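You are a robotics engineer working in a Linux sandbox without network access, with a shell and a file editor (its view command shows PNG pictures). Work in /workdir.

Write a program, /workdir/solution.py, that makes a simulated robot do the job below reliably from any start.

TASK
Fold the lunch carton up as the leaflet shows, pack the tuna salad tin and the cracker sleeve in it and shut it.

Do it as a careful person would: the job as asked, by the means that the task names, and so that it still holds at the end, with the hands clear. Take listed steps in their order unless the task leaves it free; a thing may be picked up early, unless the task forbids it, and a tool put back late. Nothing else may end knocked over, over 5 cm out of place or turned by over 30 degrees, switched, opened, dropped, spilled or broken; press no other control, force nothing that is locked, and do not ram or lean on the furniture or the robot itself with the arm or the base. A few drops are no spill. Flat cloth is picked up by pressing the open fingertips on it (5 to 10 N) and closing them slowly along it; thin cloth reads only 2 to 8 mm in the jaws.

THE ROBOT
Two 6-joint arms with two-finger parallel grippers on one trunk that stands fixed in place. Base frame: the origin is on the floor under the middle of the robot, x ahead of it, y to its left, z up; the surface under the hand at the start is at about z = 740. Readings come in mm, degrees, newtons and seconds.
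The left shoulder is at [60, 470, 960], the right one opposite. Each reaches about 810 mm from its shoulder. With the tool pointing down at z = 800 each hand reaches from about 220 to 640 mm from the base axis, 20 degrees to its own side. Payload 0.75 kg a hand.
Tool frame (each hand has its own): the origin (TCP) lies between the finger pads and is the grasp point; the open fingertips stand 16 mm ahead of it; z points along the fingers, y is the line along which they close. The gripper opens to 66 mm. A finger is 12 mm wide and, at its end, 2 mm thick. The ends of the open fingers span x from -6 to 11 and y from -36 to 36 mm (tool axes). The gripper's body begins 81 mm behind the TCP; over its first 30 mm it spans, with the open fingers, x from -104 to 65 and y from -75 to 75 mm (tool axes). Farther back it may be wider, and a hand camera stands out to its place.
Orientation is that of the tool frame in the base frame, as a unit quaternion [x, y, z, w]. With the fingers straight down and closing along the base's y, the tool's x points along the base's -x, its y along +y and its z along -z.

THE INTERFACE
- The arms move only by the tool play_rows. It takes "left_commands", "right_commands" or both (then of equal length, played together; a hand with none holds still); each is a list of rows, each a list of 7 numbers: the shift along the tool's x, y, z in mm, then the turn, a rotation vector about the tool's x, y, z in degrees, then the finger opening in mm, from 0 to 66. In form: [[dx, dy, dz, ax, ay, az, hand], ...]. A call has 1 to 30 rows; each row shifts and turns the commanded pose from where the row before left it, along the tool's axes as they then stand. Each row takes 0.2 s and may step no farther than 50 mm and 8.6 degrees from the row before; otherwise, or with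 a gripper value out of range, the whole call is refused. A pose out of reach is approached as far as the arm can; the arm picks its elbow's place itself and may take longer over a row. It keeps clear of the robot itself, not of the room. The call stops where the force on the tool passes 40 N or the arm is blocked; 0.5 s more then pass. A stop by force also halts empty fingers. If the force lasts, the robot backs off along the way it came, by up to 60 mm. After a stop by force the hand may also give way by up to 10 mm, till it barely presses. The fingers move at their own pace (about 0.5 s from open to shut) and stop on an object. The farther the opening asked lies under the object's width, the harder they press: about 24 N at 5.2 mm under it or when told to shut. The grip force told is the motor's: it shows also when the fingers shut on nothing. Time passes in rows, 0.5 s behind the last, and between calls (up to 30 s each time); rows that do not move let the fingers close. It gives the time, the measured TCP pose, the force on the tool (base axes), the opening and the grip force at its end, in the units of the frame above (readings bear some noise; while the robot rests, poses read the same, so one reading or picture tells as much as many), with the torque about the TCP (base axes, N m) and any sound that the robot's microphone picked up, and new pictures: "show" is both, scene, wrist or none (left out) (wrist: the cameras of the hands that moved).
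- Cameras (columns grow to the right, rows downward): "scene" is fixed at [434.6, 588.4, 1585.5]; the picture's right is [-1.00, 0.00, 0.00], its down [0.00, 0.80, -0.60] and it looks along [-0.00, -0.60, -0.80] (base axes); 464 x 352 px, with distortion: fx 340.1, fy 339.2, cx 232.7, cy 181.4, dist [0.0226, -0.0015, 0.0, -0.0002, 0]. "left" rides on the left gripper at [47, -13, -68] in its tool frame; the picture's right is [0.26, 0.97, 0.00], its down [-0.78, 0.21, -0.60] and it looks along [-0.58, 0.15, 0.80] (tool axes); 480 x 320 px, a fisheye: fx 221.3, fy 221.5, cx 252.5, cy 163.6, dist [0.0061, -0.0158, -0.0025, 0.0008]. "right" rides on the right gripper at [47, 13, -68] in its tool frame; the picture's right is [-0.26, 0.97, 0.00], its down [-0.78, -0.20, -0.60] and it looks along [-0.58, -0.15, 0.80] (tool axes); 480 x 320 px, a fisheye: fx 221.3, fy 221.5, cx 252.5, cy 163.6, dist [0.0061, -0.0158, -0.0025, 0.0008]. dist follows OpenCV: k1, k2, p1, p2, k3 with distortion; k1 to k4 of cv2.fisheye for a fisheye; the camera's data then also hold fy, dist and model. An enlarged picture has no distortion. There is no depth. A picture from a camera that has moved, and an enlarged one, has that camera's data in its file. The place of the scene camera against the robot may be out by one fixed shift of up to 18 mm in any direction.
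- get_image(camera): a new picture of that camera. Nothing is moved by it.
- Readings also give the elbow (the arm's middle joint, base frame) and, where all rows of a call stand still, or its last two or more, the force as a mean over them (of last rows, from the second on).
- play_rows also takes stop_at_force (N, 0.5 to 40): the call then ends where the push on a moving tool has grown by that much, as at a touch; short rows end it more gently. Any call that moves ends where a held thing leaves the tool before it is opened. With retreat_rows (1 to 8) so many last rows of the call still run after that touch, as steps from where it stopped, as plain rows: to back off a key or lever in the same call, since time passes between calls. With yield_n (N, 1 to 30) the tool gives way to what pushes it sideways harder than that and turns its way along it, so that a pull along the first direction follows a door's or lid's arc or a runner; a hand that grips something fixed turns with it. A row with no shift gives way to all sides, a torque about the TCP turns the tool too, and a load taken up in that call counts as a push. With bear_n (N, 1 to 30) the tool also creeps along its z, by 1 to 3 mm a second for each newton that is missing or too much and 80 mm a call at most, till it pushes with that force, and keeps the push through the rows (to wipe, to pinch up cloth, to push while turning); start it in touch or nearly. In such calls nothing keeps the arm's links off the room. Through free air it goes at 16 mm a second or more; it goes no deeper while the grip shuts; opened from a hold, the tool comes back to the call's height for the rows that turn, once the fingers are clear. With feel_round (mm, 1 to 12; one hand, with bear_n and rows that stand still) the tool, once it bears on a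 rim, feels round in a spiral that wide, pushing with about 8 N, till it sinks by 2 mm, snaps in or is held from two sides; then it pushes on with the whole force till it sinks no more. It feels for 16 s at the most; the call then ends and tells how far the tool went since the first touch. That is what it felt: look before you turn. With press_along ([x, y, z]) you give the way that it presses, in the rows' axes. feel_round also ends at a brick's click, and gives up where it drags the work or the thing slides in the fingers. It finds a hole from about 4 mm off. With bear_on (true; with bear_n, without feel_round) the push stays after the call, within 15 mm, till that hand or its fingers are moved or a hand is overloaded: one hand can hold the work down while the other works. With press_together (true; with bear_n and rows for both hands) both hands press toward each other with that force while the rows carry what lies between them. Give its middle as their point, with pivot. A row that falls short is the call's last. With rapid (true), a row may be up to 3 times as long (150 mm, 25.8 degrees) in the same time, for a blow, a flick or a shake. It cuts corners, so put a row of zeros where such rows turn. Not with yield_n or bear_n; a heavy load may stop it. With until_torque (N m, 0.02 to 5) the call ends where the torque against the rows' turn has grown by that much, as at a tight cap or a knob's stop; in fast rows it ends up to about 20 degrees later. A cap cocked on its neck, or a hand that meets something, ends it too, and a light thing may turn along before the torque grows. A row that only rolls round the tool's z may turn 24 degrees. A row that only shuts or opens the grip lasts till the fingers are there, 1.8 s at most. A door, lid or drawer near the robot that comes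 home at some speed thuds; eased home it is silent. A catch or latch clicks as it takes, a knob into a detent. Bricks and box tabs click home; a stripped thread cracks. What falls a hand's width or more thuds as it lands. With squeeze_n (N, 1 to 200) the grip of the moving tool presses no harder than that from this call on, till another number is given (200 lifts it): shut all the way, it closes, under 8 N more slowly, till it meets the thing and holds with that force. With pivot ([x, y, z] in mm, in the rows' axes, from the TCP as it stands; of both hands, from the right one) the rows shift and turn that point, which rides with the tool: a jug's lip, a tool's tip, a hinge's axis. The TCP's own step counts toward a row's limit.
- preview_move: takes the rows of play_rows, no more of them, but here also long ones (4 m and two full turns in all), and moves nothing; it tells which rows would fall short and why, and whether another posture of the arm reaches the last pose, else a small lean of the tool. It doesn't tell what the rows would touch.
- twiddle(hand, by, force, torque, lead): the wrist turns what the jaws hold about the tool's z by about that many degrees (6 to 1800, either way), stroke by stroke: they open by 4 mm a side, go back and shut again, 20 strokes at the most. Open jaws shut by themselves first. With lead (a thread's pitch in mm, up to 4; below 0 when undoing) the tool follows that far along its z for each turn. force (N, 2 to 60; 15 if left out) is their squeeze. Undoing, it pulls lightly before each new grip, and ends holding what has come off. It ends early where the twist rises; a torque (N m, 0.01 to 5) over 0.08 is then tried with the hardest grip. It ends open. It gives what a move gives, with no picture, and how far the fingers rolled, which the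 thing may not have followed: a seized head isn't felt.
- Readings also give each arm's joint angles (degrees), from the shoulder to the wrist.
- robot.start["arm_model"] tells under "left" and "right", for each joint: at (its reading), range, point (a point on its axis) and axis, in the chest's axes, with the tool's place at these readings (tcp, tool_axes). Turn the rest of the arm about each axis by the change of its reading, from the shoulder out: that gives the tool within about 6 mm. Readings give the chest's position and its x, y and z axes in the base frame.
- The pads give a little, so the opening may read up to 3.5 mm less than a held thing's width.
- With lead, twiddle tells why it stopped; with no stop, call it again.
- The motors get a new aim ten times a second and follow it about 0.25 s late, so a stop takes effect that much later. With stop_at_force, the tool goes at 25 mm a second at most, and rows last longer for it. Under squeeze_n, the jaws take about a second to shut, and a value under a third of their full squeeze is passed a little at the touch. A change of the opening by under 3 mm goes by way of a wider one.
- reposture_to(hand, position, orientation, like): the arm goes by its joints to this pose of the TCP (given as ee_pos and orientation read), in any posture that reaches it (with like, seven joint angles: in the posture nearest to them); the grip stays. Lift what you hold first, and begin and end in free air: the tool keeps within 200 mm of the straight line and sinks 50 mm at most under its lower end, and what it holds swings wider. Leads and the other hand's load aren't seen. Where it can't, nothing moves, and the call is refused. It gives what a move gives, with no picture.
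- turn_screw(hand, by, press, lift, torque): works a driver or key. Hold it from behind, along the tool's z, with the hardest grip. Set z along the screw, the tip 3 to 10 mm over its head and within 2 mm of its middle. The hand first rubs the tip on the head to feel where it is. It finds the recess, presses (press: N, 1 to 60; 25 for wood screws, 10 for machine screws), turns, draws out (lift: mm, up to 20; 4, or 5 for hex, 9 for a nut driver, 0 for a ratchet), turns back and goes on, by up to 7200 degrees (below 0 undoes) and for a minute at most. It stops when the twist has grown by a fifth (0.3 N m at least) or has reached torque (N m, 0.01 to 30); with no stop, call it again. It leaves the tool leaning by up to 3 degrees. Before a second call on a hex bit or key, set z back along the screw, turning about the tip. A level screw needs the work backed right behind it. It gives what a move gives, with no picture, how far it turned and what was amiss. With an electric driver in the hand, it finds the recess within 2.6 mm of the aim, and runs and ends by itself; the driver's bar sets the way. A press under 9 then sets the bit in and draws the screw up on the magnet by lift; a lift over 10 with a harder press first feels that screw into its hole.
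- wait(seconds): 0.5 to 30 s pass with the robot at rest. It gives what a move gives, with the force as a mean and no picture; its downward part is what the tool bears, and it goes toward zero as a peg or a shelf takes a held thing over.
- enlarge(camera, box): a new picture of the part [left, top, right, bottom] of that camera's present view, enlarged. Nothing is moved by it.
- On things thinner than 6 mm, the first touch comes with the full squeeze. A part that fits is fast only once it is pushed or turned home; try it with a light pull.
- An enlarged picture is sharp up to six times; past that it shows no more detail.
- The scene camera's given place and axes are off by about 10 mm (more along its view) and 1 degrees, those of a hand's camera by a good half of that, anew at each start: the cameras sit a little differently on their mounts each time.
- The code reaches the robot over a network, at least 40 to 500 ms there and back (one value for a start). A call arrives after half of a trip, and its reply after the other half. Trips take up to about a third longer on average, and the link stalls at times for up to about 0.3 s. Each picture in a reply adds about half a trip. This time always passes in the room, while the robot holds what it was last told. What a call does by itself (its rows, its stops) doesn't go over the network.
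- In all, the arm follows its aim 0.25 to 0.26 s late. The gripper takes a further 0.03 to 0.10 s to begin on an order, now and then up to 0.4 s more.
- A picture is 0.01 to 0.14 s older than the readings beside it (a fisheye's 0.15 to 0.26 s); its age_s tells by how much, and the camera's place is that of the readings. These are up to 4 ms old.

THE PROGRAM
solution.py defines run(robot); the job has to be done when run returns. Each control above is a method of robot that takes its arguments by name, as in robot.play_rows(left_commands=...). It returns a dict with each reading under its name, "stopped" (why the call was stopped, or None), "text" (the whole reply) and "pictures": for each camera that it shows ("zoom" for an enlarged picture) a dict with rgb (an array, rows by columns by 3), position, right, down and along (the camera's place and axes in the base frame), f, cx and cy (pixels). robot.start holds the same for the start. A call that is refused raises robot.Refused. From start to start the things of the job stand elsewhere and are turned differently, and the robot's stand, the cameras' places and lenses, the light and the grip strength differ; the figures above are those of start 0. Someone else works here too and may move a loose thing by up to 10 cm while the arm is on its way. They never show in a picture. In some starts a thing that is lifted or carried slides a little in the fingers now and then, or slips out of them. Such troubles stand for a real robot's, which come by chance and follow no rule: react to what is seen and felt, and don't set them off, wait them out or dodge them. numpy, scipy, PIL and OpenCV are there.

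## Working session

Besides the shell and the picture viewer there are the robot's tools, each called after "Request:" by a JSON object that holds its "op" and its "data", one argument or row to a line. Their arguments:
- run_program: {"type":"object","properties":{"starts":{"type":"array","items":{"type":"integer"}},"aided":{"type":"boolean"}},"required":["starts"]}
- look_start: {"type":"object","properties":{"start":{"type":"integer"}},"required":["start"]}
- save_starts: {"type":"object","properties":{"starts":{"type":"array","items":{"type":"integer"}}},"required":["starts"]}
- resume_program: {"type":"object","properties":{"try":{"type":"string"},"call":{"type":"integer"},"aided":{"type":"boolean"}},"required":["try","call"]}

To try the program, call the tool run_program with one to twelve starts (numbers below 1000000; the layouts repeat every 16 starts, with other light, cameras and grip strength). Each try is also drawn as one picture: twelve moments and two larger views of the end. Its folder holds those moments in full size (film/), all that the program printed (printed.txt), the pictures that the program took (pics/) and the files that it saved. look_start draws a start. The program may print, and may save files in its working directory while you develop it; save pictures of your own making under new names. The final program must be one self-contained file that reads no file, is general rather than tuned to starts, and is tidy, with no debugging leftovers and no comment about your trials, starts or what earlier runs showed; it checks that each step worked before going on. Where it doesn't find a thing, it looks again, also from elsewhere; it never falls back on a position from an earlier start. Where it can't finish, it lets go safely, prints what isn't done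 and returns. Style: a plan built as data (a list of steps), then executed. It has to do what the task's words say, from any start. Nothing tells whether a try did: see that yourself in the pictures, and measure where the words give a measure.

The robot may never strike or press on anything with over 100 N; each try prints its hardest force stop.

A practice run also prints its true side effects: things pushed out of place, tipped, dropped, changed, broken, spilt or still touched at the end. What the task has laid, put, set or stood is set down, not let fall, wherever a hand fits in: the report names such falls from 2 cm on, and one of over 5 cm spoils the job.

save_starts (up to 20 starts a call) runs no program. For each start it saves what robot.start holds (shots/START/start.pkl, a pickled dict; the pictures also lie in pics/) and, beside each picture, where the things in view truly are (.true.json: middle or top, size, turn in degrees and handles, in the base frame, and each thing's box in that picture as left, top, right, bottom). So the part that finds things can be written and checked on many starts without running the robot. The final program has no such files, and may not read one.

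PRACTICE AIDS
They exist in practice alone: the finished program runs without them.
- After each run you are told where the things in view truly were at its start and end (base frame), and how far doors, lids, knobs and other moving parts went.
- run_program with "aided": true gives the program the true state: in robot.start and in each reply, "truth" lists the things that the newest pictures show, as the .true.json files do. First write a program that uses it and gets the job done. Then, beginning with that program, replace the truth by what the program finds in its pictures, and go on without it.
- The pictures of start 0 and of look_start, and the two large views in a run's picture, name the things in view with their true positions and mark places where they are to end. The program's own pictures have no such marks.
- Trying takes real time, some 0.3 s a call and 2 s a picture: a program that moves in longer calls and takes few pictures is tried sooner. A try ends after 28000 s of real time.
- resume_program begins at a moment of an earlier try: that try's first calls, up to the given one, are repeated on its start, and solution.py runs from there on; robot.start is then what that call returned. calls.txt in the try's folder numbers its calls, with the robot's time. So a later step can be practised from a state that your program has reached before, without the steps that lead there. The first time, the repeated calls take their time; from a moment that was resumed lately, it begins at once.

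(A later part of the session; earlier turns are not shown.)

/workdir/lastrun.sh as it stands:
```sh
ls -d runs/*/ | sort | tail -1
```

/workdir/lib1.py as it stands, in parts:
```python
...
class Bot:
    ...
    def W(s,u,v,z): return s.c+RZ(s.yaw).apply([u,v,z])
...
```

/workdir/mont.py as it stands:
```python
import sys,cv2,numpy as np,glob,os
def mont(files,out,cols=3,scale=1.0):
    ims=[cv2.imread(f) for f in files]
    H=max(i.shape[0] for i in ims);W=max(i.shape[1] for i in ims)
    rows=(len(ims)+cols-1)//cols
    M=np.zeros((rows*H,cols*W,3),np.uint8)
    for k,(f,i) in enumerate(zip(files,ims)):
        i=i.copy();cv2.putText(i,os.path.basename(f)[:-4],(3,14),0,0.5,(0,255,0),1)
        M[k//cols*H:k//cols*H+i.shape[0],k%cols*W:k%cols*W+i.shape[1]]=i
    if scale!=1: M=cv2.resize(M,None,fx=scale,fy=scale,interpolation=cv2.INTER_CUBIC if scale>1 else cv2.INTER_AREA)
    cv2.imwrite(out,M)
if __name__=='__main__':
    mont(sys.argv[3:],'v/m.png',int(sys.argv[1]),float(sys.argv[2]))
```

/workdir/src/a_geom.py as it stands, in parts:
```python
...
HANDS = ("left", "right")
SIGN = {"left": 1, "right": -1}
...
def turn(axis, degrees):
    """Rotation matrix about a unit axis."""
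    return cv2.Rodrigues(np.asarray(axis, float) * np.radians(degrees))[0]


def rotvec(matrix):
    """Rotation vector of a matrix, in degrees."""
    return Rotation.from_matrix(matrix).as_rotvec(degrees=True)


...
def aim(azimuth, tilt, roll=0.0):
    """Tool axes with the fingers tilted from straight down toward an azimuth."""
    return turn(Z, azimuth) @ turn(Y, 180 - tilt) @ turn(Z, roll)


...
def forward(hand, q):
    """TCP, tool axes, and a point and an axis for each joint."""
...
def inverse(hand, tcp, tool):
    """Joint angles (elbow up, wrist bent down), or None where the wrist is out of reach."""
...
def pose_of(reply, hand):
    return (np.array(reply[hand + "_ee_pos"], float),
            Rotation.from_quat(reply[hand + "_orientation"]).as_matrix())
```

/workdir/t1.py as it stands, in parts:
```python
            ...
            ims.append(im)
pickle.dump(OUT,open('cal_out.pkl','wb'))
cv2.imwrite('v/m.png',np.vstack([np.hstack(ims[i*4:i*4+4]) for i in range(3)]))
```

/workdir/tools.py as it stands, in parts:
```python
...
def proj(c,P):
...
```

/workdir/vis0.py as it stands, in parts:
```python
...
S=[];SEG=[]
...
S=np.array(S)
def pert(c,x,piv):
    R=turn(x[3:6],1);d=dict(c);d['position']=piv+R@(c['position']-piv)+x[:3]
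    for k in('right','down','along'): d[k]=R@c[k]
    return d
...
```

View /workdir/v/m.png

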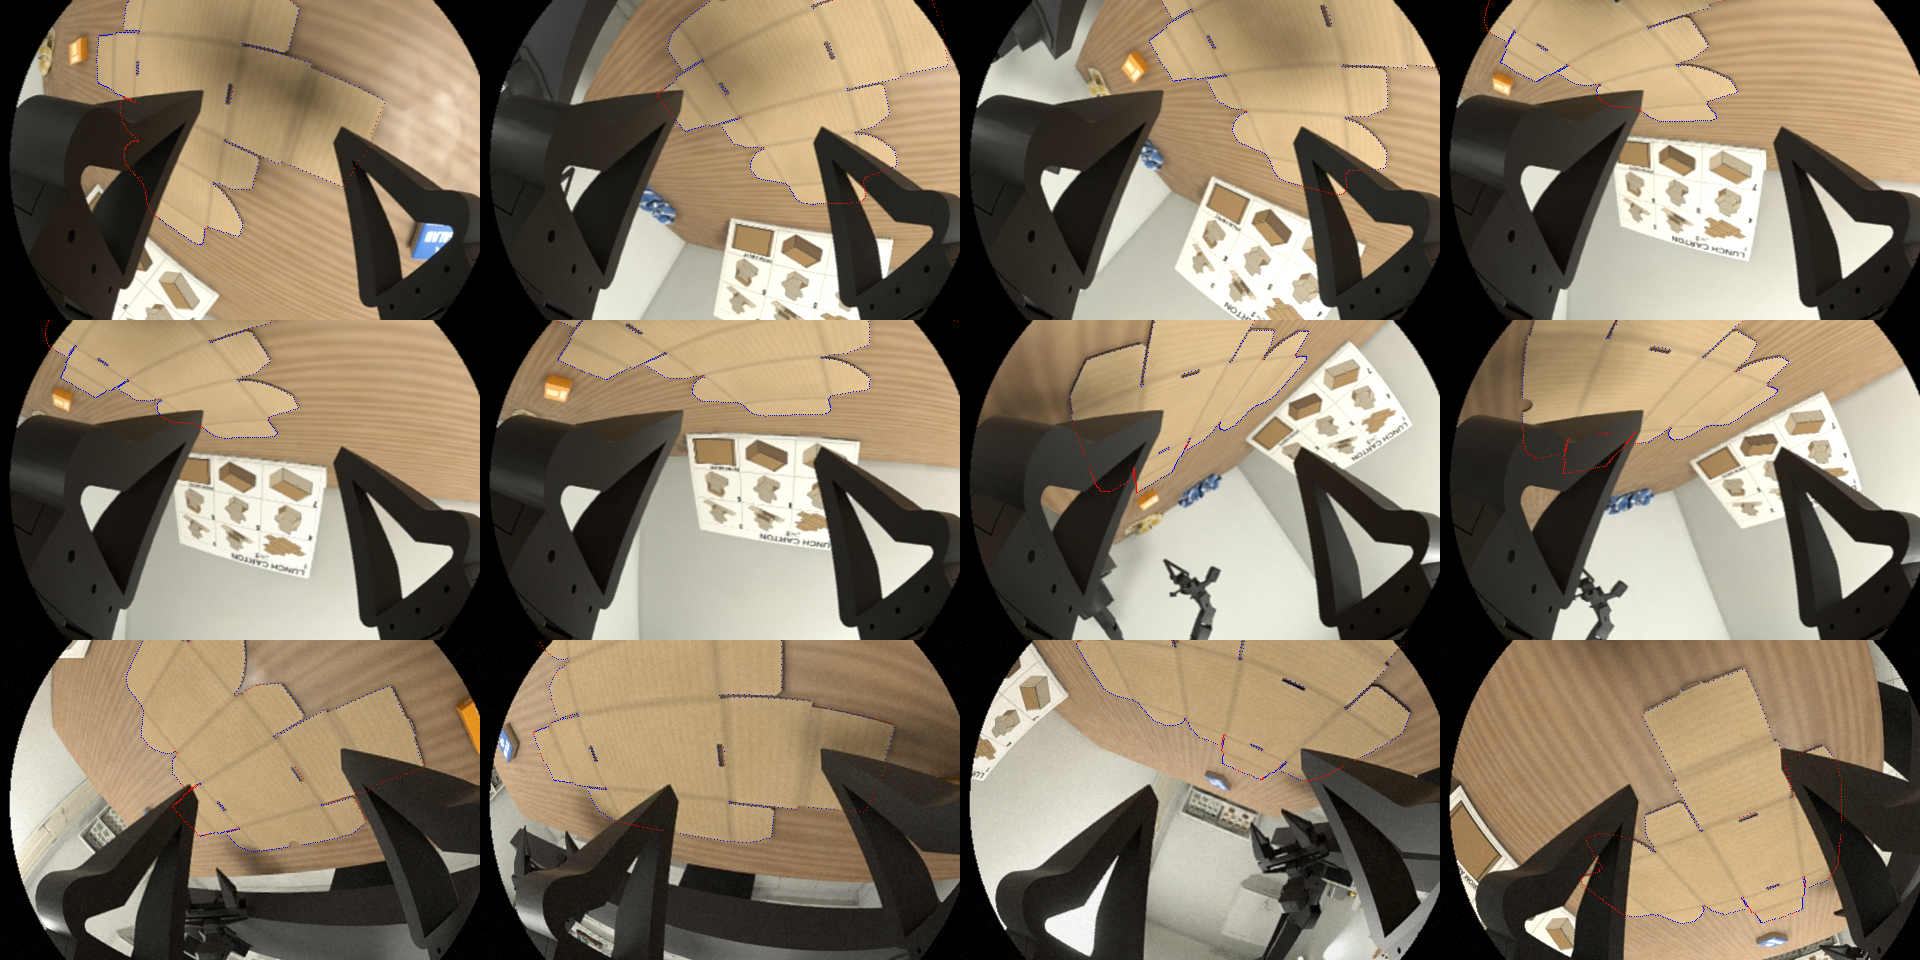

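```bash
cd /workdir; cat > t2.py <<'E'
exec(open('vis0.py').read())
import pickle,sys
np.set_printoptions(precision=2,suppress=True,linewidth=200)
OUT=pickle.load(open('cal_out.pkl','rb'))
A=[d for st in OUT for d in OUT[st] if d['sc']>.5*d['nv'] and d['sc']>100]
print(len(A))
R=np.array([d['res'] for d in A]);W=np.array([d['w']*d['k']**2 for d in A])
o=[]
for i,(n,a,b) in enumerate(SEG):
    m=np.where(S[:,6]==i)[0]
    if len(m) and a[1]+b[1]>=0:
        j=[k for k,(n2,a2,b2) in enumerate(SEG) if np.allclose((a2+b2)*[1,-1],a+b) and n2==n.replace('left','right')][0]
        m=np.where((S[:,6]==i)|(S[:,6]==j))[0]
        pp=S[m,:2].copy()
        if i!=j: pp[:,1]=abs(pp[:,1])
        s=(pp-a)@(b-a)/((b-a)@(b-a));w=W[:,m].sum(0);r=(R[:,m]*W[:,m]).sum(0)/w
        M=np.c_[1-s,s];x=np.linalg.solve(M.T@(M*w[:,None])+np.array([[1,-1],[-1,1]])*3,M.T@(w*r))
        o.append(f'{n} {a.tolist()} {b.tolist()} {x.round(1)}')
if len(sys.argv)>1: print('\n'.join(o))
def torques(h,q):
    tcp,tool,pts,ax=forward(h,q)
    ms=[(0.8,(pts[1]*.3+pts[2]*.7),2),(0.7,(pts[2]+pts[3])/2,3),(0.6,pts[3]+tool[:,2]*75-tool[:,0]*12,6)]
    return np.array([sum(np.cross(p-pts[j],[0,0,-9.81*m])@ax[j]/1000 for m,p,k in ms if j<k) for j in range(6)])
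def design(d,mode):
    tcp,tool,pts,ax=forward(d['h'],d['q']);k=np.pi/180
    J=np.r_[np.cross(ax,tcp-pts).T*k,ax.T];tq=torques(d['h'],d['q'])
    C=np.block([[tool,np.cross(tool.T,tcp-d['cam']['position']).T*k],[np.zeros((3,3)),tool]])
    cols=[J,C];pr=[2]*6+[4]*3+[.6]*3
    if 's' in mode: cols.append((J*tq)[:,1:]);pr+=[1,1,5,5,10]
    if 'b' in mode: cols.append((J*np.tanh(tq/.02))[:,3:]);pr+=[1]*3
    if 'w' in mode: cols.append(np.eye(6));pr+=[5,5,5,1,1,1]
    if 'e' in mode:
        qc=inverse(d['h'],d['pc'],Rotation.from_quat(d['qc']).as_matrix())
        cols.append(J*np.sign(d['dq']));pr+=[.5]*6
    return np.hstack(cols),np.array(pr,float)
for mode in ('','s','sb','sw','se'):
  print(mode)
  for st in OUT:
    for h in HANDS:
        A=[d for d in OUT[st] if d['h']==h]
        for a,b in zip([A[0]]+A,A): b['dq']=b['q']-a['q']
        A=[d for d in A if d['sc']>.5*d['nv'] and d['sc']>100]
        M=np.array([design(d,mode)[0] for d in A]);pr=design(A[0],mode)[1];y=np.array([d['x'] for d in A])
        Wt=np.array([np.linalg.inv(np.linalg.inv(d['H'])*2+np.diag([.4,.4,.4,.15,.15,.15])**2) for d in A]);rw=np.ones(len(A))
        for it in range(4):
            x=np.linalg.solve(np.einsum('n,nia,nij,njb->ab',rw,M,Wt,M)+np.diag(pr**-2),np.einsum('n,nia,nij,nj->a',rw,M,Wt,y));r=y-M@x
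            rw=1/(1+np.einsum('ni,nij,nj->n',r,Wt,r)/30)
        print(st,h[0],len(A),np.median(abs(r),0)*1.48,x.round(1).tolist())
E
python3 t2.py 1
```

```text
140
floor [48.9, 83.3] [48.9, -83.3] [-0.2 -0.3]
floor [-48.9, -83.3] [-48.9, 83.3] [-0.3 -0. ]
front [-111.0, 10.5] [-111.0, 80.0] [0.1 0.1]
front [-111.0, 80.0] [-48.9, 80.0] [-0.1 -0.1]
back [48.9, 80.0] [112.4, 80.0] [-0.1 -0.1]
back [112.4, 80.0] [112.4, -80.0] [-0.8 -1.1]
lid [112.4, 72.0] [206.4, 72.0] [-0.3 -0.3]
lid [206.4, 72.0] [206.4, -72.0] [-0.4 -0.5]
tuck [206.4, 68.0] [241.0, 68.0] [-0.5 -0.6]
tuck [241.0, 68.0] [249.4, 66.3] [-0.7 -0.7]
tuck [249.4, 66.3] [256.6, 61.6] [-0.8 -0.7]
tuck [256.6, 61.6] [261.3, 54.4] [-0.6 -0.4]
tuck [261.3, 54.4] [263.0, 46.0] [0.  0.1]
tuck [263.0, 46.0] [263.0, -46.0] [ 0.3 -0.1]
left front ear [-52.0, 80.0] [-52.0, 120.0] [-0.2 -0.4]
left front ear [-56.0, 124.0] [-94.0, 124.0] [0.1 0.1]
left front ear [-94.0, 124.0] [-108.5, 99.0] [-0.2 -0.2]
left front ear [-108.5, 99.0] [-110.0, 80.0] [-0.4 -0.4]
left back ear [52.0, 80.0] [52.0, 120.0] [-0.3 -0.6]
left back ear [56.0, 124.0] [94.0, 124.0] [0.1 0.1]
left back ear [94.0, 124.0] [108.5, 99.0] [-0.1  0. ]
left back ear [108.5, 99.0] [110.0, 80.0] [0.  0.1]
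left outer [-50.0, 88.0] [-50.0, 146.4] [-0.4  0.2]
left outer [-50.0, 146.4] [50.0, 146.4] [-0.3 -0.3]
left outer [50.0, 146.4] [50.0, 88.0] [ 0.3 -0.4]
left inner [-46.0, 153.1] [-44.0, 212.0] [ 0.  -0.5]
left inner [-44.0, 212.0] [-11.0, 212.0] [0.3 0.3]
left inner [-9.0, 215.0] [9.0, 215.0] [-0.1 -0.2]
left inner [11.0, 212.0] [44.0, 212.0] [0.4 0.4]
left inner [44.0, 212.0] [46.0, 153.1] [-0.4  0.1]
left wing [115.0, 72.0] [117.0, 84.0] [0.1 0.1]
left wing [117.0, 84.0] [124.0, 97.0] [0.1 0.3]
left wing [124.0, 97.0] [137.0, 112.0] [0.4 0.1]
left wing [137.0, 112.0] [154.5, 125.0] [0.1 0.3]
left wing [154.5, 125.0] [181.0, 125.0] [0.2 0.2]
left wing [181.0, 125.0] [200.0, 72.0] [ 0.1 -0.1]
slot [-10.5, 74.5] [10.5, 74.5] [-0.2 -0.2]
slot [-10.5, 79.5] [10.5, 79.5] [0.4 0.5]

0 l 24 [1.1  0.37 0.55 0.13 0.14 0.15] [0.8, 0.3, -0.7, -1.5, 1.5, 1.4, -5.7, -6.2, -7.0, 0.3, -0.4, 0.3]
0 r 25 [0.63 1.14 1.09 0.16 0.18 0.21] [0.1, 0.8, -1.1, -0.6, 1.8, -1.8, 2.3, -6.1, 3.1, 0.1, -0.4, -0.0]
1 l 24 [0.6  0.39 0.42 0.16 0.12 0.16] [1.5, 0.0, -0.4, -3.6, 1.5, 1.8, 1.7, -0.6, -0.9, 0.5, -0.3, 0.1]
1 r 22 [0.46 0.78 0.67 0.18 0.15 0.09] [0.5, 0.3, -0.3, -1.1, 0.1, 0.9, -0.1, 1.3, -4.9, 0.4, 0.0, 0.0]
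7 l 24 [0.91 0.68 1.36 0.39 0.44 0.25] [0.2, -0.7, 1.2, -2.1, -2.4, 3.1, 0.3, 0.0, 1.5, -0.1, 0.0, 0.3]
7 r 21 [0.51 0.55 1.03 0.14 0.22 0.07] [-0.2, -0.1, 0.3, 0.8, -0.6, -1.0, 4.7, 3.5, -8.7, -0.7, -0.0, -0.1]
s
0 l 24 [0.9  0.38 0.67 0.14 0.14 0.15] [0.8, 0.7, -0.9, -1.6, 1.5, 1.5, -5.7, -6.1, -7.4, 0.2, -0.4, 0.3, -0.1, 0.1, -0.1, -0.3, -3.8]
0 r 25 [0.61 1.03 1.04 0.13 0.12 0.16] [0.0, 1.7, -1.6, -0.8, 1.9, -1.8, 2.0, -6.1, 2.6, 0.0, -0.3, -0.1, -0.2, 0.2, -1.9, -0.4, 6.5]
1 l 24 [0.62 0.45 0.41 0.15 0.2  0.17] [1.5, 0.2, -0.5, -3.6, 1.5, 1.8, 1.6, -0.5, -0.9, 0.5, -0.3, 0.2, -0.0, 0.0, 0.2, -0.0, -4.9]
1 r 22 [0.45 0.61 0.5  0.15 0.15 0.13] [0.5, 0.5, -0.8, -1.3, 0.0, 1.1, -0.1, 1.2, -4.6, 0.3, -0.1, 0.0, -0.1, 0.2, -0.4, 0.4, 3.3]
7 l 24 [0.89 0.86 1.34 0.32 0.47 0.2 ] [0.1, -1.3, 1.6, -2.1, -2.6, 3.0, 0.2, 0.1, 2.4, -0.0, 0.1, 0.3, 0.1, -0.1, 1.2, 0.7, 4.1]
7 r 21 [0.46 0.49 0.62 0.11 0.26 0.07] [-0.2, 0.3, -0.5, 0.9, -0.7, -1.0, 4.7, 3.3, -8.5, -0.7, -0.0, -0.1, -0.1, 0.4, 0.6, -0.2, 1.0]
sb
0 l 24 [0.88 0.39 0.65 0.14 0.15 0.16] [0.8, 0.7, -0.9, -1.6, 1.5, 1.5, -5.7, -6.1, -7.4, 0.2, -0.4, 0.3, -0.1, 0.1, -0.2, -0.3, 0.7, 0.0, -0.0, -0.2]
0 r 25 [0.62 1.11 0.96 0.17 0.14 0.14] [0.0, 1.8, -1.6, -0.7, 1.9, -1.9, 2.0, -6.1, 2.5, 0.0, -0.3, -0.1, -0.1, 0.2, -2.5, -0.2, 17.6, 0.1, -0.1, -0.5]
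1 l 24 [0.63 0.47 0.41 0.16 0.2  0.16] [1.5, 0.2, -0.5, -3.6, 1.5, 1.8, 1.6, -0.6, -0.8, 0.5, -0.3, 0.2, -0.0, 0.1, 0.0, 0.1, -1.2, 0.0, -0.0, -0.1]
1 r 22 [0.51 0.65 0.45 0.16 0.14 0.11] [0.5, 0.5, -0.8, -1.3, 0.0, 1.0, -0.1, 1.2, -4.7, 0.3, -0.1, 0.0, -0.0, 0.2, -1.5, 0.4, 3.0, 0.2, 0.0, -0.1]
7 l 24 [0.89 0.79 1.35 0.32 0.46 0.2 ] [0.1, -1.3, 1.6, -2.1, -2.6, 3.0, 0.2, 0.1, 2.4, -0.1, 0.1, 0.3, 0.1, -0.1, 1.4, 1.0, -3.2, -0.0, -0.1, 0.3]
7 r 21 [0.48 0.5  0.62 0.08 0.25 0.07] [-0.2, 0.3, -0.5, 0.9, -0.7, -1.0, 4.6, 3.3, -8.6, -0.7, -0.0, -0.1, -0.1, 0.4, 0.1, -0.1, -1.2, 0.1, -0.0, 0.0]
sw
0 l 24 [0.54 0.27 0.44 0.08 0.09 0.11] [0.7, -0.5, -0.3, -1.5, 1.4, 1.4, -5.7, -6.9, -7.5, 0.0, -0.4, 0.3, 0.0, 0.1, -0.0, 0.0, -0.0, 2.7, -0.8, -3.5, -0.1, 0.3, -0.1]
0 r 25 [0.68 0.68 0.7  0.17 0.15 0.17] [-0.0, 0.6, -0.8, -0.7, 1.8, -1.8, 1.7, -5.7, 2.0, 0.1, -0.4, -0.1, -0.1, 0.2, -0.4, -0.1, 3.2, 3.4, 3.4, -1.8, 0.2, -0.0, 0.1]
1 l 24 [0.33 0.45 0.3  0.12 0.09 0.08] [1.0, -0.7, -0.1, -3.5, 1.4, 1.6, 1.5, -1.6, -0.5, 0.3, -0.2, 0.2, 0.0, 0.0, 0.0, 0.2, -0.5, 3.6, 2.3, -3.1, -0.2, 0.3, 0.1]
1 r 22 [0.55 0.63 0.36 0.07 0.12 0.09] [0.1, 0.7, -0.7, -1.0, 0.1, 1.0, 0.2, 1.3, -5.9, 0.3, -0.1, 0.1, -0.1, 0.3, -0.1, 0.2, 2.6, -1.4, 3.8, 0.4, -0.1, -0.4, 0.5]
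7 l 24 [0.46 0.32 1.22 0.17 0.23 0.07] [0.5, -0.3, 0.7, -2.3, -2.4, 3.2, -0.3, 1.2, 1.9, 0.3, 0.3, 0.3, 0.0, -0.1, 0.4, -0.1, 1.4, -5.4, 0.7, -0.1, 0.3, -0.4, -0.0]
7 r 21 [0.48 0.24 0.47 0.09 0.16 0.06] [-0.4, 1.2, -0.8, 0.9, -0.6, -1.1, 4.7, 3.1, -9.6, -0.7, -0.0, -0.1, -0.2, 0.4, 0.4, -0.1, 0.5, -2.0, 1.1, 1.7, 0.1, -0.3, 0.1]
se
0 l 24 [0.87 0.36 0.67 0.14 0.14 0.16] [0.8, 0.7, -0.9, -1.6, 1.5, 1.5, -5.7, -6.1, -7.5, 0.2, -0.4, 0.3, -0.1, 0.1, -0.1, -0.3, -3.9, -0.0, 0.0, -0.0, -0.0, -0.0, -0.0]
0 r 25 [0.61 0.68 0.92 0.17 0.1  0.18] [0.0, 2.0, -1.8, -0.8, 1.8, -1.8, 2.1, -5.9, 1.8, 0.0, -0.4, -0.0, -0.2, 0.2, -2.2, -0.4, 6.4, -0.1, -0.0, -0.0, -0.0, -0.0, -0.0]
1 l 24 [0.59 0.48 0.42 0.17 0.21 0.17] [1.5, 0.2, -0.5, -3.6, 1.5, 1.8, 1.6, -0.5, -0.8, 0.5, -0.3, 0.2, -0.0, 0.1, 0.3, -0.0, -4.9, 0.0, 0.0, 0.0, -0.0, -0.0, -0.0]
1 r 22 [0.37 0.59 0.45 0.17 0.15 0.16] [0.5, 0.6, -1.0, -1.4, -0.0, 1.1, 0.0, 1.4, -5.2, 0.3, -0.1, 0.0, -0.0, 0.3, -0.6, 0.3, 3.5, -0.1, -0.0, -0.0, -0.0, -0.0, -0.0]
7 l 24 [0.9  0.81 1.45 0.3  0.44 0.17] [0.1, -1.4, 1.7, -2.1, -2.5, 3.0, 0.0, -0.0, 2.8, -0.0, 0.1, 0.3, 0.1, -0.1, 1.4, 0.6, 4.0, 0.0, 0.0, -0.0, -0.0, 0.0, -0.0]
7 r 21 [0.49 0.42 0.61 0.12 0.28 0.08] [-0.2, 0.3, -0.4, 0.9, -0.7, -1.0, 4.6, 3.3, -8.4, -0.7, -0.0, -0.1, -0.1, 0.3, 0.8, -0.1, 0.9, 0.0, -0.0, -0.0, 0.0, -0.0, -0.0]
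```

```bash
cd /workdir; cat > t3.py <<'E'
exec(open('src/a_geom.py').read())
from tools import proj
import pickle
np.set_printoptions(precision=1,suppress=True,linewidth=200)
ims=[]
off={(0,'left'):[-5.7,-6.9,-7.5,0,-.4,.3],(0,'right'):[1.7,-5.7,2,.1,-.4,-.1],(1,'left'):[1.5,-1.6,-.5,.3,-.2,.2],(1,'right'):[.2,1.3,-5.9,.3,-.1,.1],(7,'left'):[-.3,1.2,1.9,.3,.3,.3],(7,'right'):[4.7,3.1,-9.6,-.7,0,-.1]}
for h in HANDS:
  for st in (0,1,7):
    d=pickle.load(open(f'shots/{st}/start.pkl','rb'));c=dict(d['pictures'][h]);tcp,tool=pose_of(d,h)
    print(st,h,tool.T@(c['position']-tcp),tool.T@c['along']*100,c['f'],c['cx'],c['cy'],c['dist']*100)
    o=np.array(off[st,h]);c['position']=c['position']+tool@o[:3];R=tool@turn(o[3:],1)@tool.T
    for k in('right','down','along'): c[k]=R@c[k]
    im=cv2.resize((255*(c['rgb'][...,::-1]/255.)**.6).astype(np.uint8),None,fx=2.6,fy=2.6,interpolation=cv2.INTER_CUBIC)
    for x in(-6,0,6):
        for y in(-33,33):
            p=(proj(c,tcp+tool@[x,y,16])+.5)*2.6-.5;cv2.circle(im,tuple(np.round(p).astype(int)),2,(0,0,255),-1)
    ims.append(im[160:520,340:980])
cv2.imwrite('v/m.png',np.vstack([np.hstack(ims[:3]),np.hstack(ims[3:])]))
E
python3 t3.py
```

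```text
0 left [ 48.  -13.5 -68. ] [-57.6  15.2  80.3] 221.3 252.5 163.6 [ 0.6 -1.6 -0.2  0.1]
1 left [ 47.9 -13.2 -68.2] [-57.7  15.2  80.3] 221.3 252.5 163.6 [ 0.6 -1.6 -0.2  0.1]
7 left [ 47.8 -11.7 -68. ] [-57.8  15.2  80.1] 221.3 252.5 163.6 [ 0.6 -1.6 -0.2  0.1]
0 right [ 47.4  12.5 -68.1] [-57.6 -15.4  80.3] 221.3 252.5 163.6 [ 0.6 -1.6 -0.2  0.1]
1 right [ 47.5  12.5 -67.8] [-57.7 -15.4  80.2] 221.3 252.5 163.6 [ 0.6 -1.6 -0.2  0.1]
7 right [ 47.5  12.7 -68.1] [-57.7 -15.3  80.3] 221.3 252.5 163.6 [ 0.6 -1.6 -0.2  0.1]
```

View /workdir/v/m.png

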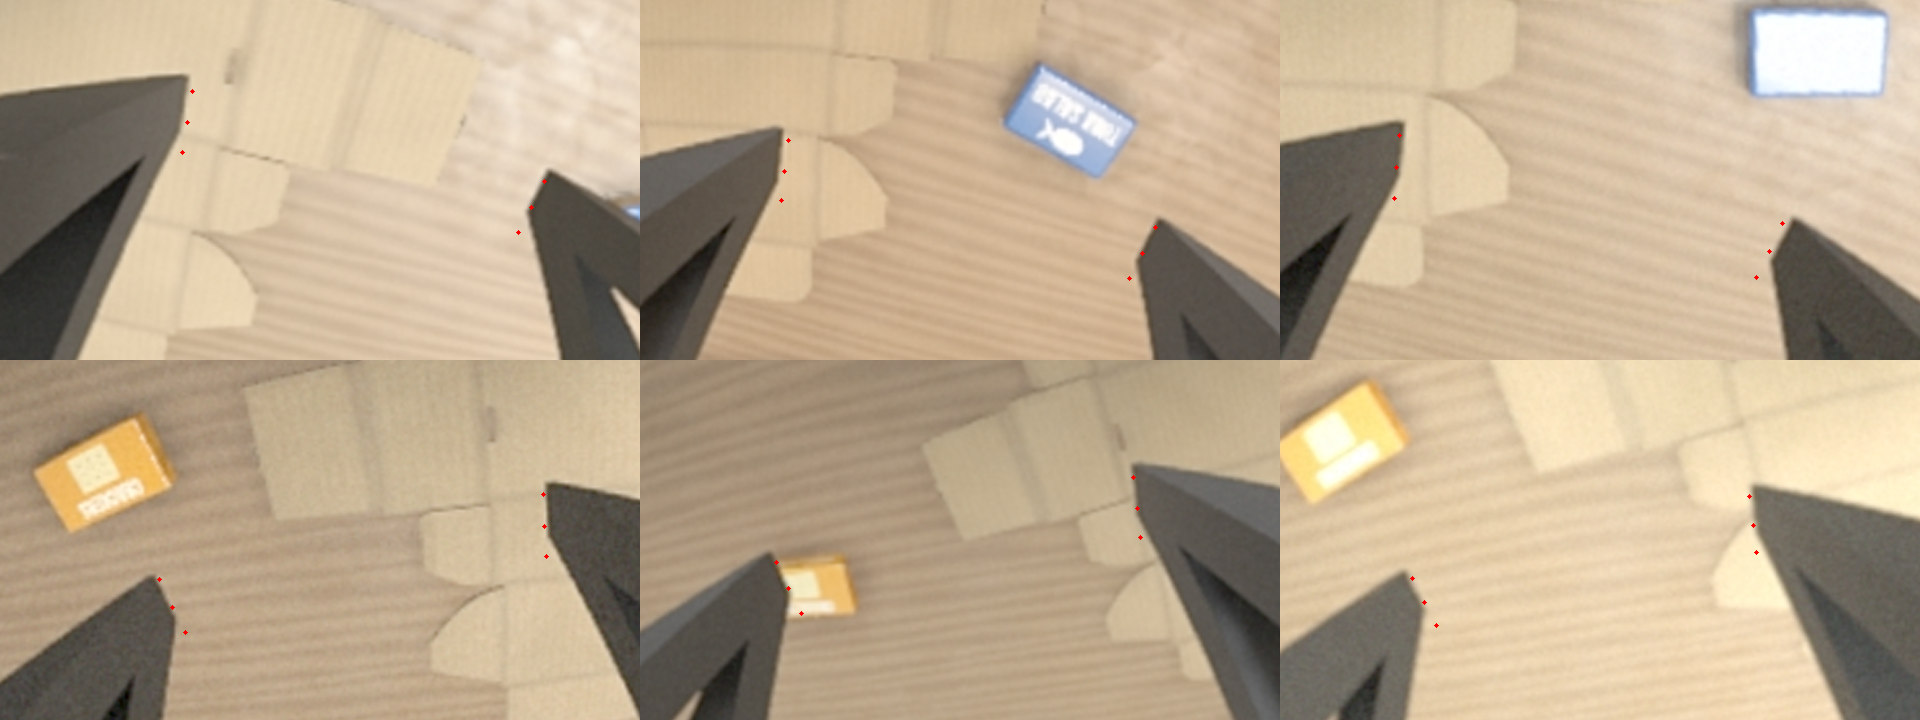

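```bash
cd /workdir
cat src/a_geom.py > solution.py; cat >> solution.py <<'E'
import pickle
def run(robot):
    r=robot.start;cmd={h:pose_of(r,h) for h in HANDS};log=[]
    def go(goal,n):
        rows={}
        for h in HANDS:
            q0=inverse(h,*cmd[h]);rows[h+'_commands']=[]
            for i in range(1,n+1):
                p,R=forward(h,q0+(goal[h]-q0)*i/n)[:2]
                rows[h+'_commands'].append([*(cmd[h][1].T@(p-cmd[h][0])).tolist(),*rotvec(cmd[h][1].T@R).tolist(),66]);cmd[h]=p,R
        r=robot.play_rows(**rows)
        log.append((n,r['time'],{h:(goal[h],inverse(h,*pose_of(r,h)),r[h+'_contact_force']) for h in HANDS}))
    q={h:inverse(h,np.array([350,130*s,830.]),aim(-70*s,30,30*s)) for h,s in SIGN.items()}
    go(q,15)
    for d,n in [(0,1),(0,5),(3,3),(0,1),(0,1),(0,10),(.3,1),(.3,1),(.3,1),(3,15),(-.3,1),(-.3,1),(-.3,1),(-.3,1),(-.3,1),(-.3,1),(-3,15),(0,1),(0,10),(3,15),(-3,15),(3,2),(-3,2),(3,6),(-3,6),(1,2),(-1,2),(1,2),(0,1),(0,1),(0,1),(0,20)]:
        q={h:q[h]+d*np.array([1,-1,1,1,1,1]) for h in HANDS};go(q,n)
    pickle.dump(log,open('log.pkl','wb'))
E
```

```text
(no output)
```

Request:
{"op": "run_program", "data": {
  "starts": [0],
  "aided": true
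}}

```text
start 0: the program crashed; ended at 0 s after 1 calls; force stops 0; side effects: none; picture: runs/012_start0/film.png
truly, at the start (base frame, mm): lunch carton middle [382.0, -1.0, 741.0], turned -92.0 degrees; tuna salad tin middle [433.0, 342.0, 749.0], turned -69.0 degrees; lunch carton inside top [386.0, -1.0, 743.0], turned -92.0 degrees; cracker sleeve middle [360.0, -313.0, 749.0], turned -81.0 degrees; lunch carton left front ear middle [306.0, 102.0, 741.0], turned to -0.0 degrees (shut 90.0, open 0.0); lunch carton left outer wall middle [386.0, 114.0, 741.0], turned to -0.0 degrees (shut 90.0, open 0.0); lunch carton left wall top middle [387.0, 148.0, 741.0], turned to -0.0 degrees (shut 90.0, open 0.0); lunch carton left inner wall middle [388.0, 182.0, 741.0], turned to -0.0 degrees (shut 90.0, open 0.0); lunch carton right wall top middle [377.0, -151.0, 741.0], turned to -0.0 degrees (shut 90.0, open 0.0); lunch carton right front ear middle [300.0, -100.0, 741.0], turned to -0.0 degrees (shut 90.0, open 0.0); lunch carton right inner wall middle [376.0, -185.0, 741.0], turned to -0.0 degrees (shut 90.0, open 0.0); lunch carton right outer wall middle [378.0, -116.0, 741.0], turned to -0.0 degrees (shut 90.0, open 0.0); lunch carton front wall middle [302.0, 1.0, 741.0], turned to 0.0 degrees (shut 90.0, open 0.0); lunch carton left back ear middle [464.0, 97.0, 741.0], turned to 0.0 degrees (shut 90.0, open 0.0); lunch carton right back ear middle [458.0, -105.0, 741.0], turned to 0.0 degrees (shut 90.0, open 0.0); lunch carton back wall middle [463.0, -4.0, 741.0], turned to -0.0 degrees (shut 90.0, open 0.0)
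truly, at the end (base frame, mm): lunch carton middle [382.0, -1.0, 741.0], turned -92.0 degrees; tuna salad tin middle [433.0, 342.0, 749.0], turned -69.0 degrees; lunch carton inside top [386.0, -1.0, 743.0], turned -92.0 degrees; cracker sleeve middle [360.0, -313.0, 749.0], turned -81.0 degrees; lunch carton left front ear middle [306.0, 102.0, 741.0], turned to -0.0 degrees (shut 90.0, open 0.0); lunch carton left outer wall middle [386.0, 114.0, 741.0], turned to -0.0 degrees (shut 90.0, open 0.0); lunch carton left wall top middle [387.0, 148.0, 741.0], turned to -0.0 degrees (shut 90.0, open 0.0); lunch carton left inner wall middle [388.0, 182.0, 741.0], turned to -0.0 degrees (shut 90.0, open 0.0); lunch carton right wall top middle [377.0, -151.0, 741.0], turned to -0.0 degrees (shut 90.0, open 0.0); lunch carton right front ear middle [300.0, -100.0, 741.0], turned to -0.0 degrees (shut 90.0, open 0.0); lunch carton right inner wall middle [376.0, -185.0, 741.0], turned to -0.0 degrees (shut 90.0, open 0.0); lunch carton right outer wall middle [378.0, -116.0, 741.0], turned to -0.0 degrees (shut 90.0, open 0.0); lunch carton front wall middle [302.0, 1.0, 741.0], turned to 0.0 degrees (shut 90.0, open 0.0); lunch carton left back ear middle [464.0, 97.0, 741.0], turned to 0.0 degrees (shut 90.0, open 0.0); lunch carton right back ear middle [458.0, -105.0, 741.0], turned to 0.0 degrees (shut 90.0, open 0.0); lunch carton back wall middle [463.0, -4.0, 741.0], turned to -0.0 degrees (shut 90.0, open 0.0)
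truly, parts that move: lunch carton left front ear turns from 90 (shut) to 0 (open) degrees: -0 at the start, -0 to -0 on the way, -0 at the end; lunch carton left outer wall turns from 90 (shut) to 0 (open) degrees: -0 at the start, -0 to -0 on the way, -0 at the end; lunch carton left wall top turns from 90 (shut) to 0 (open) degrees: -0 at the start, -0 to -0 on the way, -0 at the end; lunch carton left inner wall turns from 90 (shut) to 0 (open) degrees: -0 at the start, -0 to -0 on the way, -0 at the end; lunch carton right wall top turns from 90 (shut) to 0 (open) degrees: -0 at the start, -0 to -0 on the way, -0 at the end; lunch carton right front ear turns from 90 (shut) to 0 (open) degrees: -0 at the start, -0 to -0 on the way, -0 at the end; lunch carton right inner wall turns from 90 (shut) to 0 (open) degrees: -0 at the start, -0 to -0 on the way, -0 at the end; lunch carton right outer wall turns from 90 (shut) to 0 (open) degrees: -0 at the start, -0 to -0 on the way, -0 at the end
Traceback (most recent call last):
  File "solution.py", line 96, in run
    go(q,15)
    ~~^^^^^^
  File "solution.py", line 93, in go
    r=robot.play_rows(**rows)
Refused: row 1 steps farther than a row can; nothing moved
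```

```bash
cd /workdir; python3 -c "
import pickle,numpy as np
np.set_printoptions(precision=2,suppress=True,linewidth=200)
L=pickle.load(open('$(sh lastrun.sh)log.pkl','rb'));p=L[0]
for l in L:
    print(l[0],l[1],round(l[2]['left'][0][0]-p[2]['left'][0][0],1),*[((l[2][h][1]-l[2][h][0])*100).round().astype(int) for h in('left','right')],l[2]['left'][2]);p=l
"
```

```text
Traceback (most recent call last):
  File "<string>", line 4, in <module>
    L=pickle.load(open('runs/012_start0/log.pkl','rb'));p=L[0]
                  ~~~~^^^^^^^^^^^^^^^^^^^^^^^^^^^^^^^^
FileNotFoundError: [Errno 2] No such file or directory: 'runs/012_start0/log.pkl'
```

```bash
cd /workdir; sed -i 's/go(q,15)/go(q,28)/' solution.py
```

```text
(no output)
```

Request:
{"op": "run_program", "data": {
  "starts": [0],
  "aided": true
}}

```text
start 0: the program ran to its end; ended at 57 s after 33 calls; force stops 0; side effects: none; picture: runs/013_start0/film.png
truly, at the start (base frame, mm): lunch carton middle [382.0, -1.0, 741.0], turned -92.0 degrees; tuna salad tin middle [433.0, 342.0, 749.0], turned -69.0 degrees; lunch carton inside top [386.0, -1.0, 743.0], turned -92.0 degrees; cracker sleeve middle [360.0, -313.0, 749.0], turned -81.0 degrees; lunch carton left front ear middle [306.0, 102.0, 741.0], turned to -0.0 degrees (shut 90.0, open 0.0); lunch carton left outer wall middle [386.0, 114.0, 741.0], turned to -0.0 degrees (shut 90.0, open 0.0); lunch carton left wall top middle [387.0, 148.0, 741.0], turned to -0.0 degrees (shut 90.0, open 0.0); lunch carton left inner wall middle [388.0, 182.0, 741.0], turned to -0.0 degrees (shut 90.0, open 0.0); lunch carton right wall top middle [377.0, -151.0, 741.0], turned to -0.0 degrees (shut 90.0, open 0.0); lunch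 carton right front ear middle [300.0, -100.0, 741.0], turned to -0.0 degrees (shut 90.0, open 0.0); lunch carton right inner wall middle [376.0, -185.0, 741.0], turned to -0.0 degrees (shut 90.0, open 0.0); lunch carton right outer wall middle [378.0, -116.0, 741.0], turned to -0.0 degrees (shut 90.0, open 0.0); lunch carton front wall middle [302.0, 1.0, 741.0], turned to 0.0 degrees (shut 90.0, open 0.0); lunch carton left back ear middle [464.0, 97.0, 741.0], turned to 0.0 degrees (shut 90.0, open 0.0); lunch carton right back ear middle [458.0, -105.0, 741.0], turned to 0.0 degrees (shut 90.0, open 0.0); lunch carton back wall middle [463.0, -4.0, 741.0], turned to -0.0 degrees (shut 90.0, open 0.0)
truly, at the end (base frame, mm): lunch carton middle [382.0, -1.0, 741.0], turned -92.0 degrees; tuna salad tin middle [433.0, 342.0, 749.0], turned -69.0 degrees; lunch carton inside top [386.0, -1.0, 743.0], turned -92.0 degrees; cracker sleeve middle [360.0, -313.0, 749.0], turned -81.0 degrees; lunch carton right front ear middle [300.0, -100.0, 741.0], turned to -0.0 degrees (shut 90.0, open 0.0); lunch carton left wall top middle [387.0, 148.0, 741.0], turned to -0.0 degrees (shut 90.0, open 0.0); lunch carton left inner wall middle [388.0, 182.0, 741.0], turned to -0.0 degrees (shut 90.0, open 0.0); lunch carton left outer wall middle [386.0, 114.0, 741.0], turned to -0.0 degrees (shut 90.0, open 0.0); lunch carton left front ear middle [306.0, 102.0, 741.0], turned to -0.0 degrees (shut 90.0, open 0.0); lunch carton right outer wall middle [378.0, -116.0, 741.0], turned to -0.0 degrees (shut 90.0, open 0.0); lunch carton right wall top middle [377.0, -151.0, 741.0], turned to -0.0 degrees (shut 90.0, open 0.0); lunch carton right inner wall middle [376.0, -185.0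, 741.0], turned to -0.0 degrees (shut 90.0, open 0.0); lunch carton front wall middle [302.0, 1.0, 741.0], turned to 0.0 degrees (shut 90.0, open 0.0); lunch carton left back ear middle [464.0, 97.0, 741.0], turned to 0.0 degrees (shut 90.0, open 0.0); lunch carton right back ear middle [458.0, -105.0, 741.0], turned to 0.0 degrees (shut 90.0, open 0.0); lunch carton back wall middle [463.0, -4.0, 741.0], turned to -0.0 degrees (shut 90.0, open 0.0)
truly, parts that move: lunch carton left front ear turns from 90 (shut) to 0 (open) degrees: -0 at the start, -0 to -0 on the way, -0 at the end; lunch carton left outer wall turns from 90 (shut) to 0 (open) degrees: -0 at the start, -0 to -0 on the way, -0 at the end; lunch carton left wall top turns from 90 (shut) to 0 (open) degrees: -0 at the start, -0 to -0 on the way, -0 at the end; lunch carton left inner wall turns from 90 (shut) to 0 (open) degrees: -0 at the start, -0 to -0 on the way, -0 at the end; lunch carton right wall top turns from 90 (shut) to 0 (open) degrees: -0 at the start, -0 to -0 on the way, -0 at the end; lunch carton right front ear turns from 90 (shut) to 0 (open) degrees: -0 at the start, -0 to -0 on the way, -0 at the end; lunch carton right inner wall turns from 90 (shut) to 0 (open) degrees: -0 at the start, -0 to -0 on the way, -0 at the end; lunch carton right outer wall turns from 90 (shut) to 0 (open) degrees: -0 at the start, -0 to -0 on the way, -0 at the end
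```

```bash
cd /workdir; python3 -c "
import pickle,numpy as np
np.set_printoptions(precision=2,suppress=True,linewidth=200)
L=pickle.load(open('$(sh lastrun.sh)log.pkl','rb'));p=L[0]
for l in L:
    print(l[0],l[1],round(l[2]['left'][0][0]-p[2]['left'][0][0],1),*[((l[2][h][1]-l[2][h][0])*100).round().astype(int) for h in('left','right')],l[2]['left'][2]);p=l
"
```

```text
28 6.2 0.0 [  2  27   3 -84  37  63] [ 17 -62 -54 -88  62 107] [4.0, -4.1, -1.9]
1 7.1 0.0 [  3  26   5 -86  37  66] [ 15 -61 -46 -72  57  88] [3.2, -4.9, -2.1]
5 8.7 0.0 [  6  24   8 -90  37  72] [ 15 -57 -44 -68  50  92] [3.6, -4.0, -2.9]
3 10.0 3.0 [-15  38 -33 -53  24  13] [ -24   59  -17   47  -28 -105] [3.7, -4.5, -3.3]
1 10.8 0.0 [-11  36 -27 -64  25  43] [ -21   48    3   73  -45 -122] [4.0, -4.5, -3.8]
1 11.7 0.0 [-10  35 -25 -66  26  45] [ -19   47    4   74  -46 -122] [3.6, -3.4, -2.7]
10 14.4 0.0 [ -5  34 -22 -70  27  54] [ -18   46    9   80  -50 -127] [2.8, -3.8, -2.4]
1 15.2 0.3 [ -30   46  -17 -114   -4   60] [ -9  67 -28   7  -6   0] [3.8, -4.9, -2.5]
1 16.3 0.3 [-27  41 -14 -22   3   4] [-25  61 -40  -3  13 -11] [3.8, -1.9, -3.5]
1 17.4 0.3 [-19  49 -18 -78   6  45] [ -1  79 -49 -58 -14  61] [3.4, -4.3, -2.2]
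15 21.0 3.0 [-38  67 -58 -78  35   7] [-23  64 -63 -56  -2  24] [4.9, -4.7, -3.6]
1 21.9 -0.3 [ -6  34 -12 -63   5  49] [  7  35 -34 -65  36  66] [3.6, -1.8, -3.0]
1 22.8 -0.3 [  20    7   13 -104   25   47] [30  2 -9 -1 28  8] [1.1, -0.6, -0.9]
1 23.7 -0.3 [ 22 -24  38 -60  20  59] [ 41 -31  32  12   9  18] [-1.2, 2.7, -1.1]
1 24.6 -0.3 [  31  -54   53 -127   15   84] [ 31 -47  31  -1  41  16] [-3.1, 2.7, 2.3]
1 25.4 -0.3 [  41  -42   37 -125   42  128] [ 26 -52  45  53  23  -7] [-3.9, 3.2, 1.4]
1 26.3 -0.3 [ 42 -58  44 -87  37  96] [ 33 -65  17 -77  61  74] [-3.2, 4.0, 1.6]
15 29.9 -3.0 [ 10 -59  51   5  -8  17] [ 37 -57  37  20  32   2] [-3.3, 3.8, 0.8]
1 30.8 0.0 [ 18 -43  29 -36  30  52] [ 31 -57  42  73  31 -52] [-3.8, 3.2, 2.2]
10 33.5 0.0 [ 13 -40  19 -21  34  32] [ 29 -53  32  64  36 -44] [-4.5, 2.4, 1.3]
15 37.1 3.0 [ -20   40    0 -131  -15   91] [-13  67 -34 -33 -15  17] [3.7, -5.0, -3.0]
15 41.0 -3.0 [ 32 -38   3   3  26 -20] [ 35 -41  19 -55  16  56] [-1.3, 2.2, 2.2]
2 42.0 3.0 [-38  47 -23 -73 -26 -20] [ -6  47 -59 -66 -10  19] [4.0, -4.7, -2.5]
2 43.1 -3.0 [  1 -83  86 -69  -1  58] [  34  -62    2 -109   87  142] [-3.6, 3.3, 2.7]
6 45.0 3.0 [ -25   28    7 -124  -14   78] [-18  63 -46 -17 -25 -45] [4.0, -5.0, -2.7]
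6 46.8 -3.0 [ 54 -55  57 -86  36 143] [ 15 -48  34  17  61  -1] [-2.4, 3.5, 0.8]
2 47.9 1.0 [-35  45 -33 -40 -19  22] [-40  55 -65 -77   6  24] [2.8, -3.3, -2.9]
2 48.9 -1.0 [ 32 -31  34 -72   6  98] [ 14 -44  30  30  46  16] [-3.9, 3.8, 1.6]
2 50.0 1.0 [ -19   60  -10 -155  -11  100] [-27  60 -52 -45  -8 -23] [4.4, -3.4, -3.5]
1 50.9 0.0 [ -19   58   -7 -157  -12  103] [-26  60 -58 -77   7   4] [5.1, -4.2, -3.7]
1 51.7 0.0 [ -18   56   -5 -156  -11  103] [-25  59 -57 -77   6   4] [2.7, -4.3, -3.4]
1 52.5 0.0 [ -18   54   -2 -158  -12  105] [-24  56 -52 -74   4   2] [3.9, -3.6, -3.6]
20 57.2 0.0 [ -12   51    2 -164  -10  116] [-19  53 -38 -58  -6 -11] [2.4, -3.1, -3.0]
```

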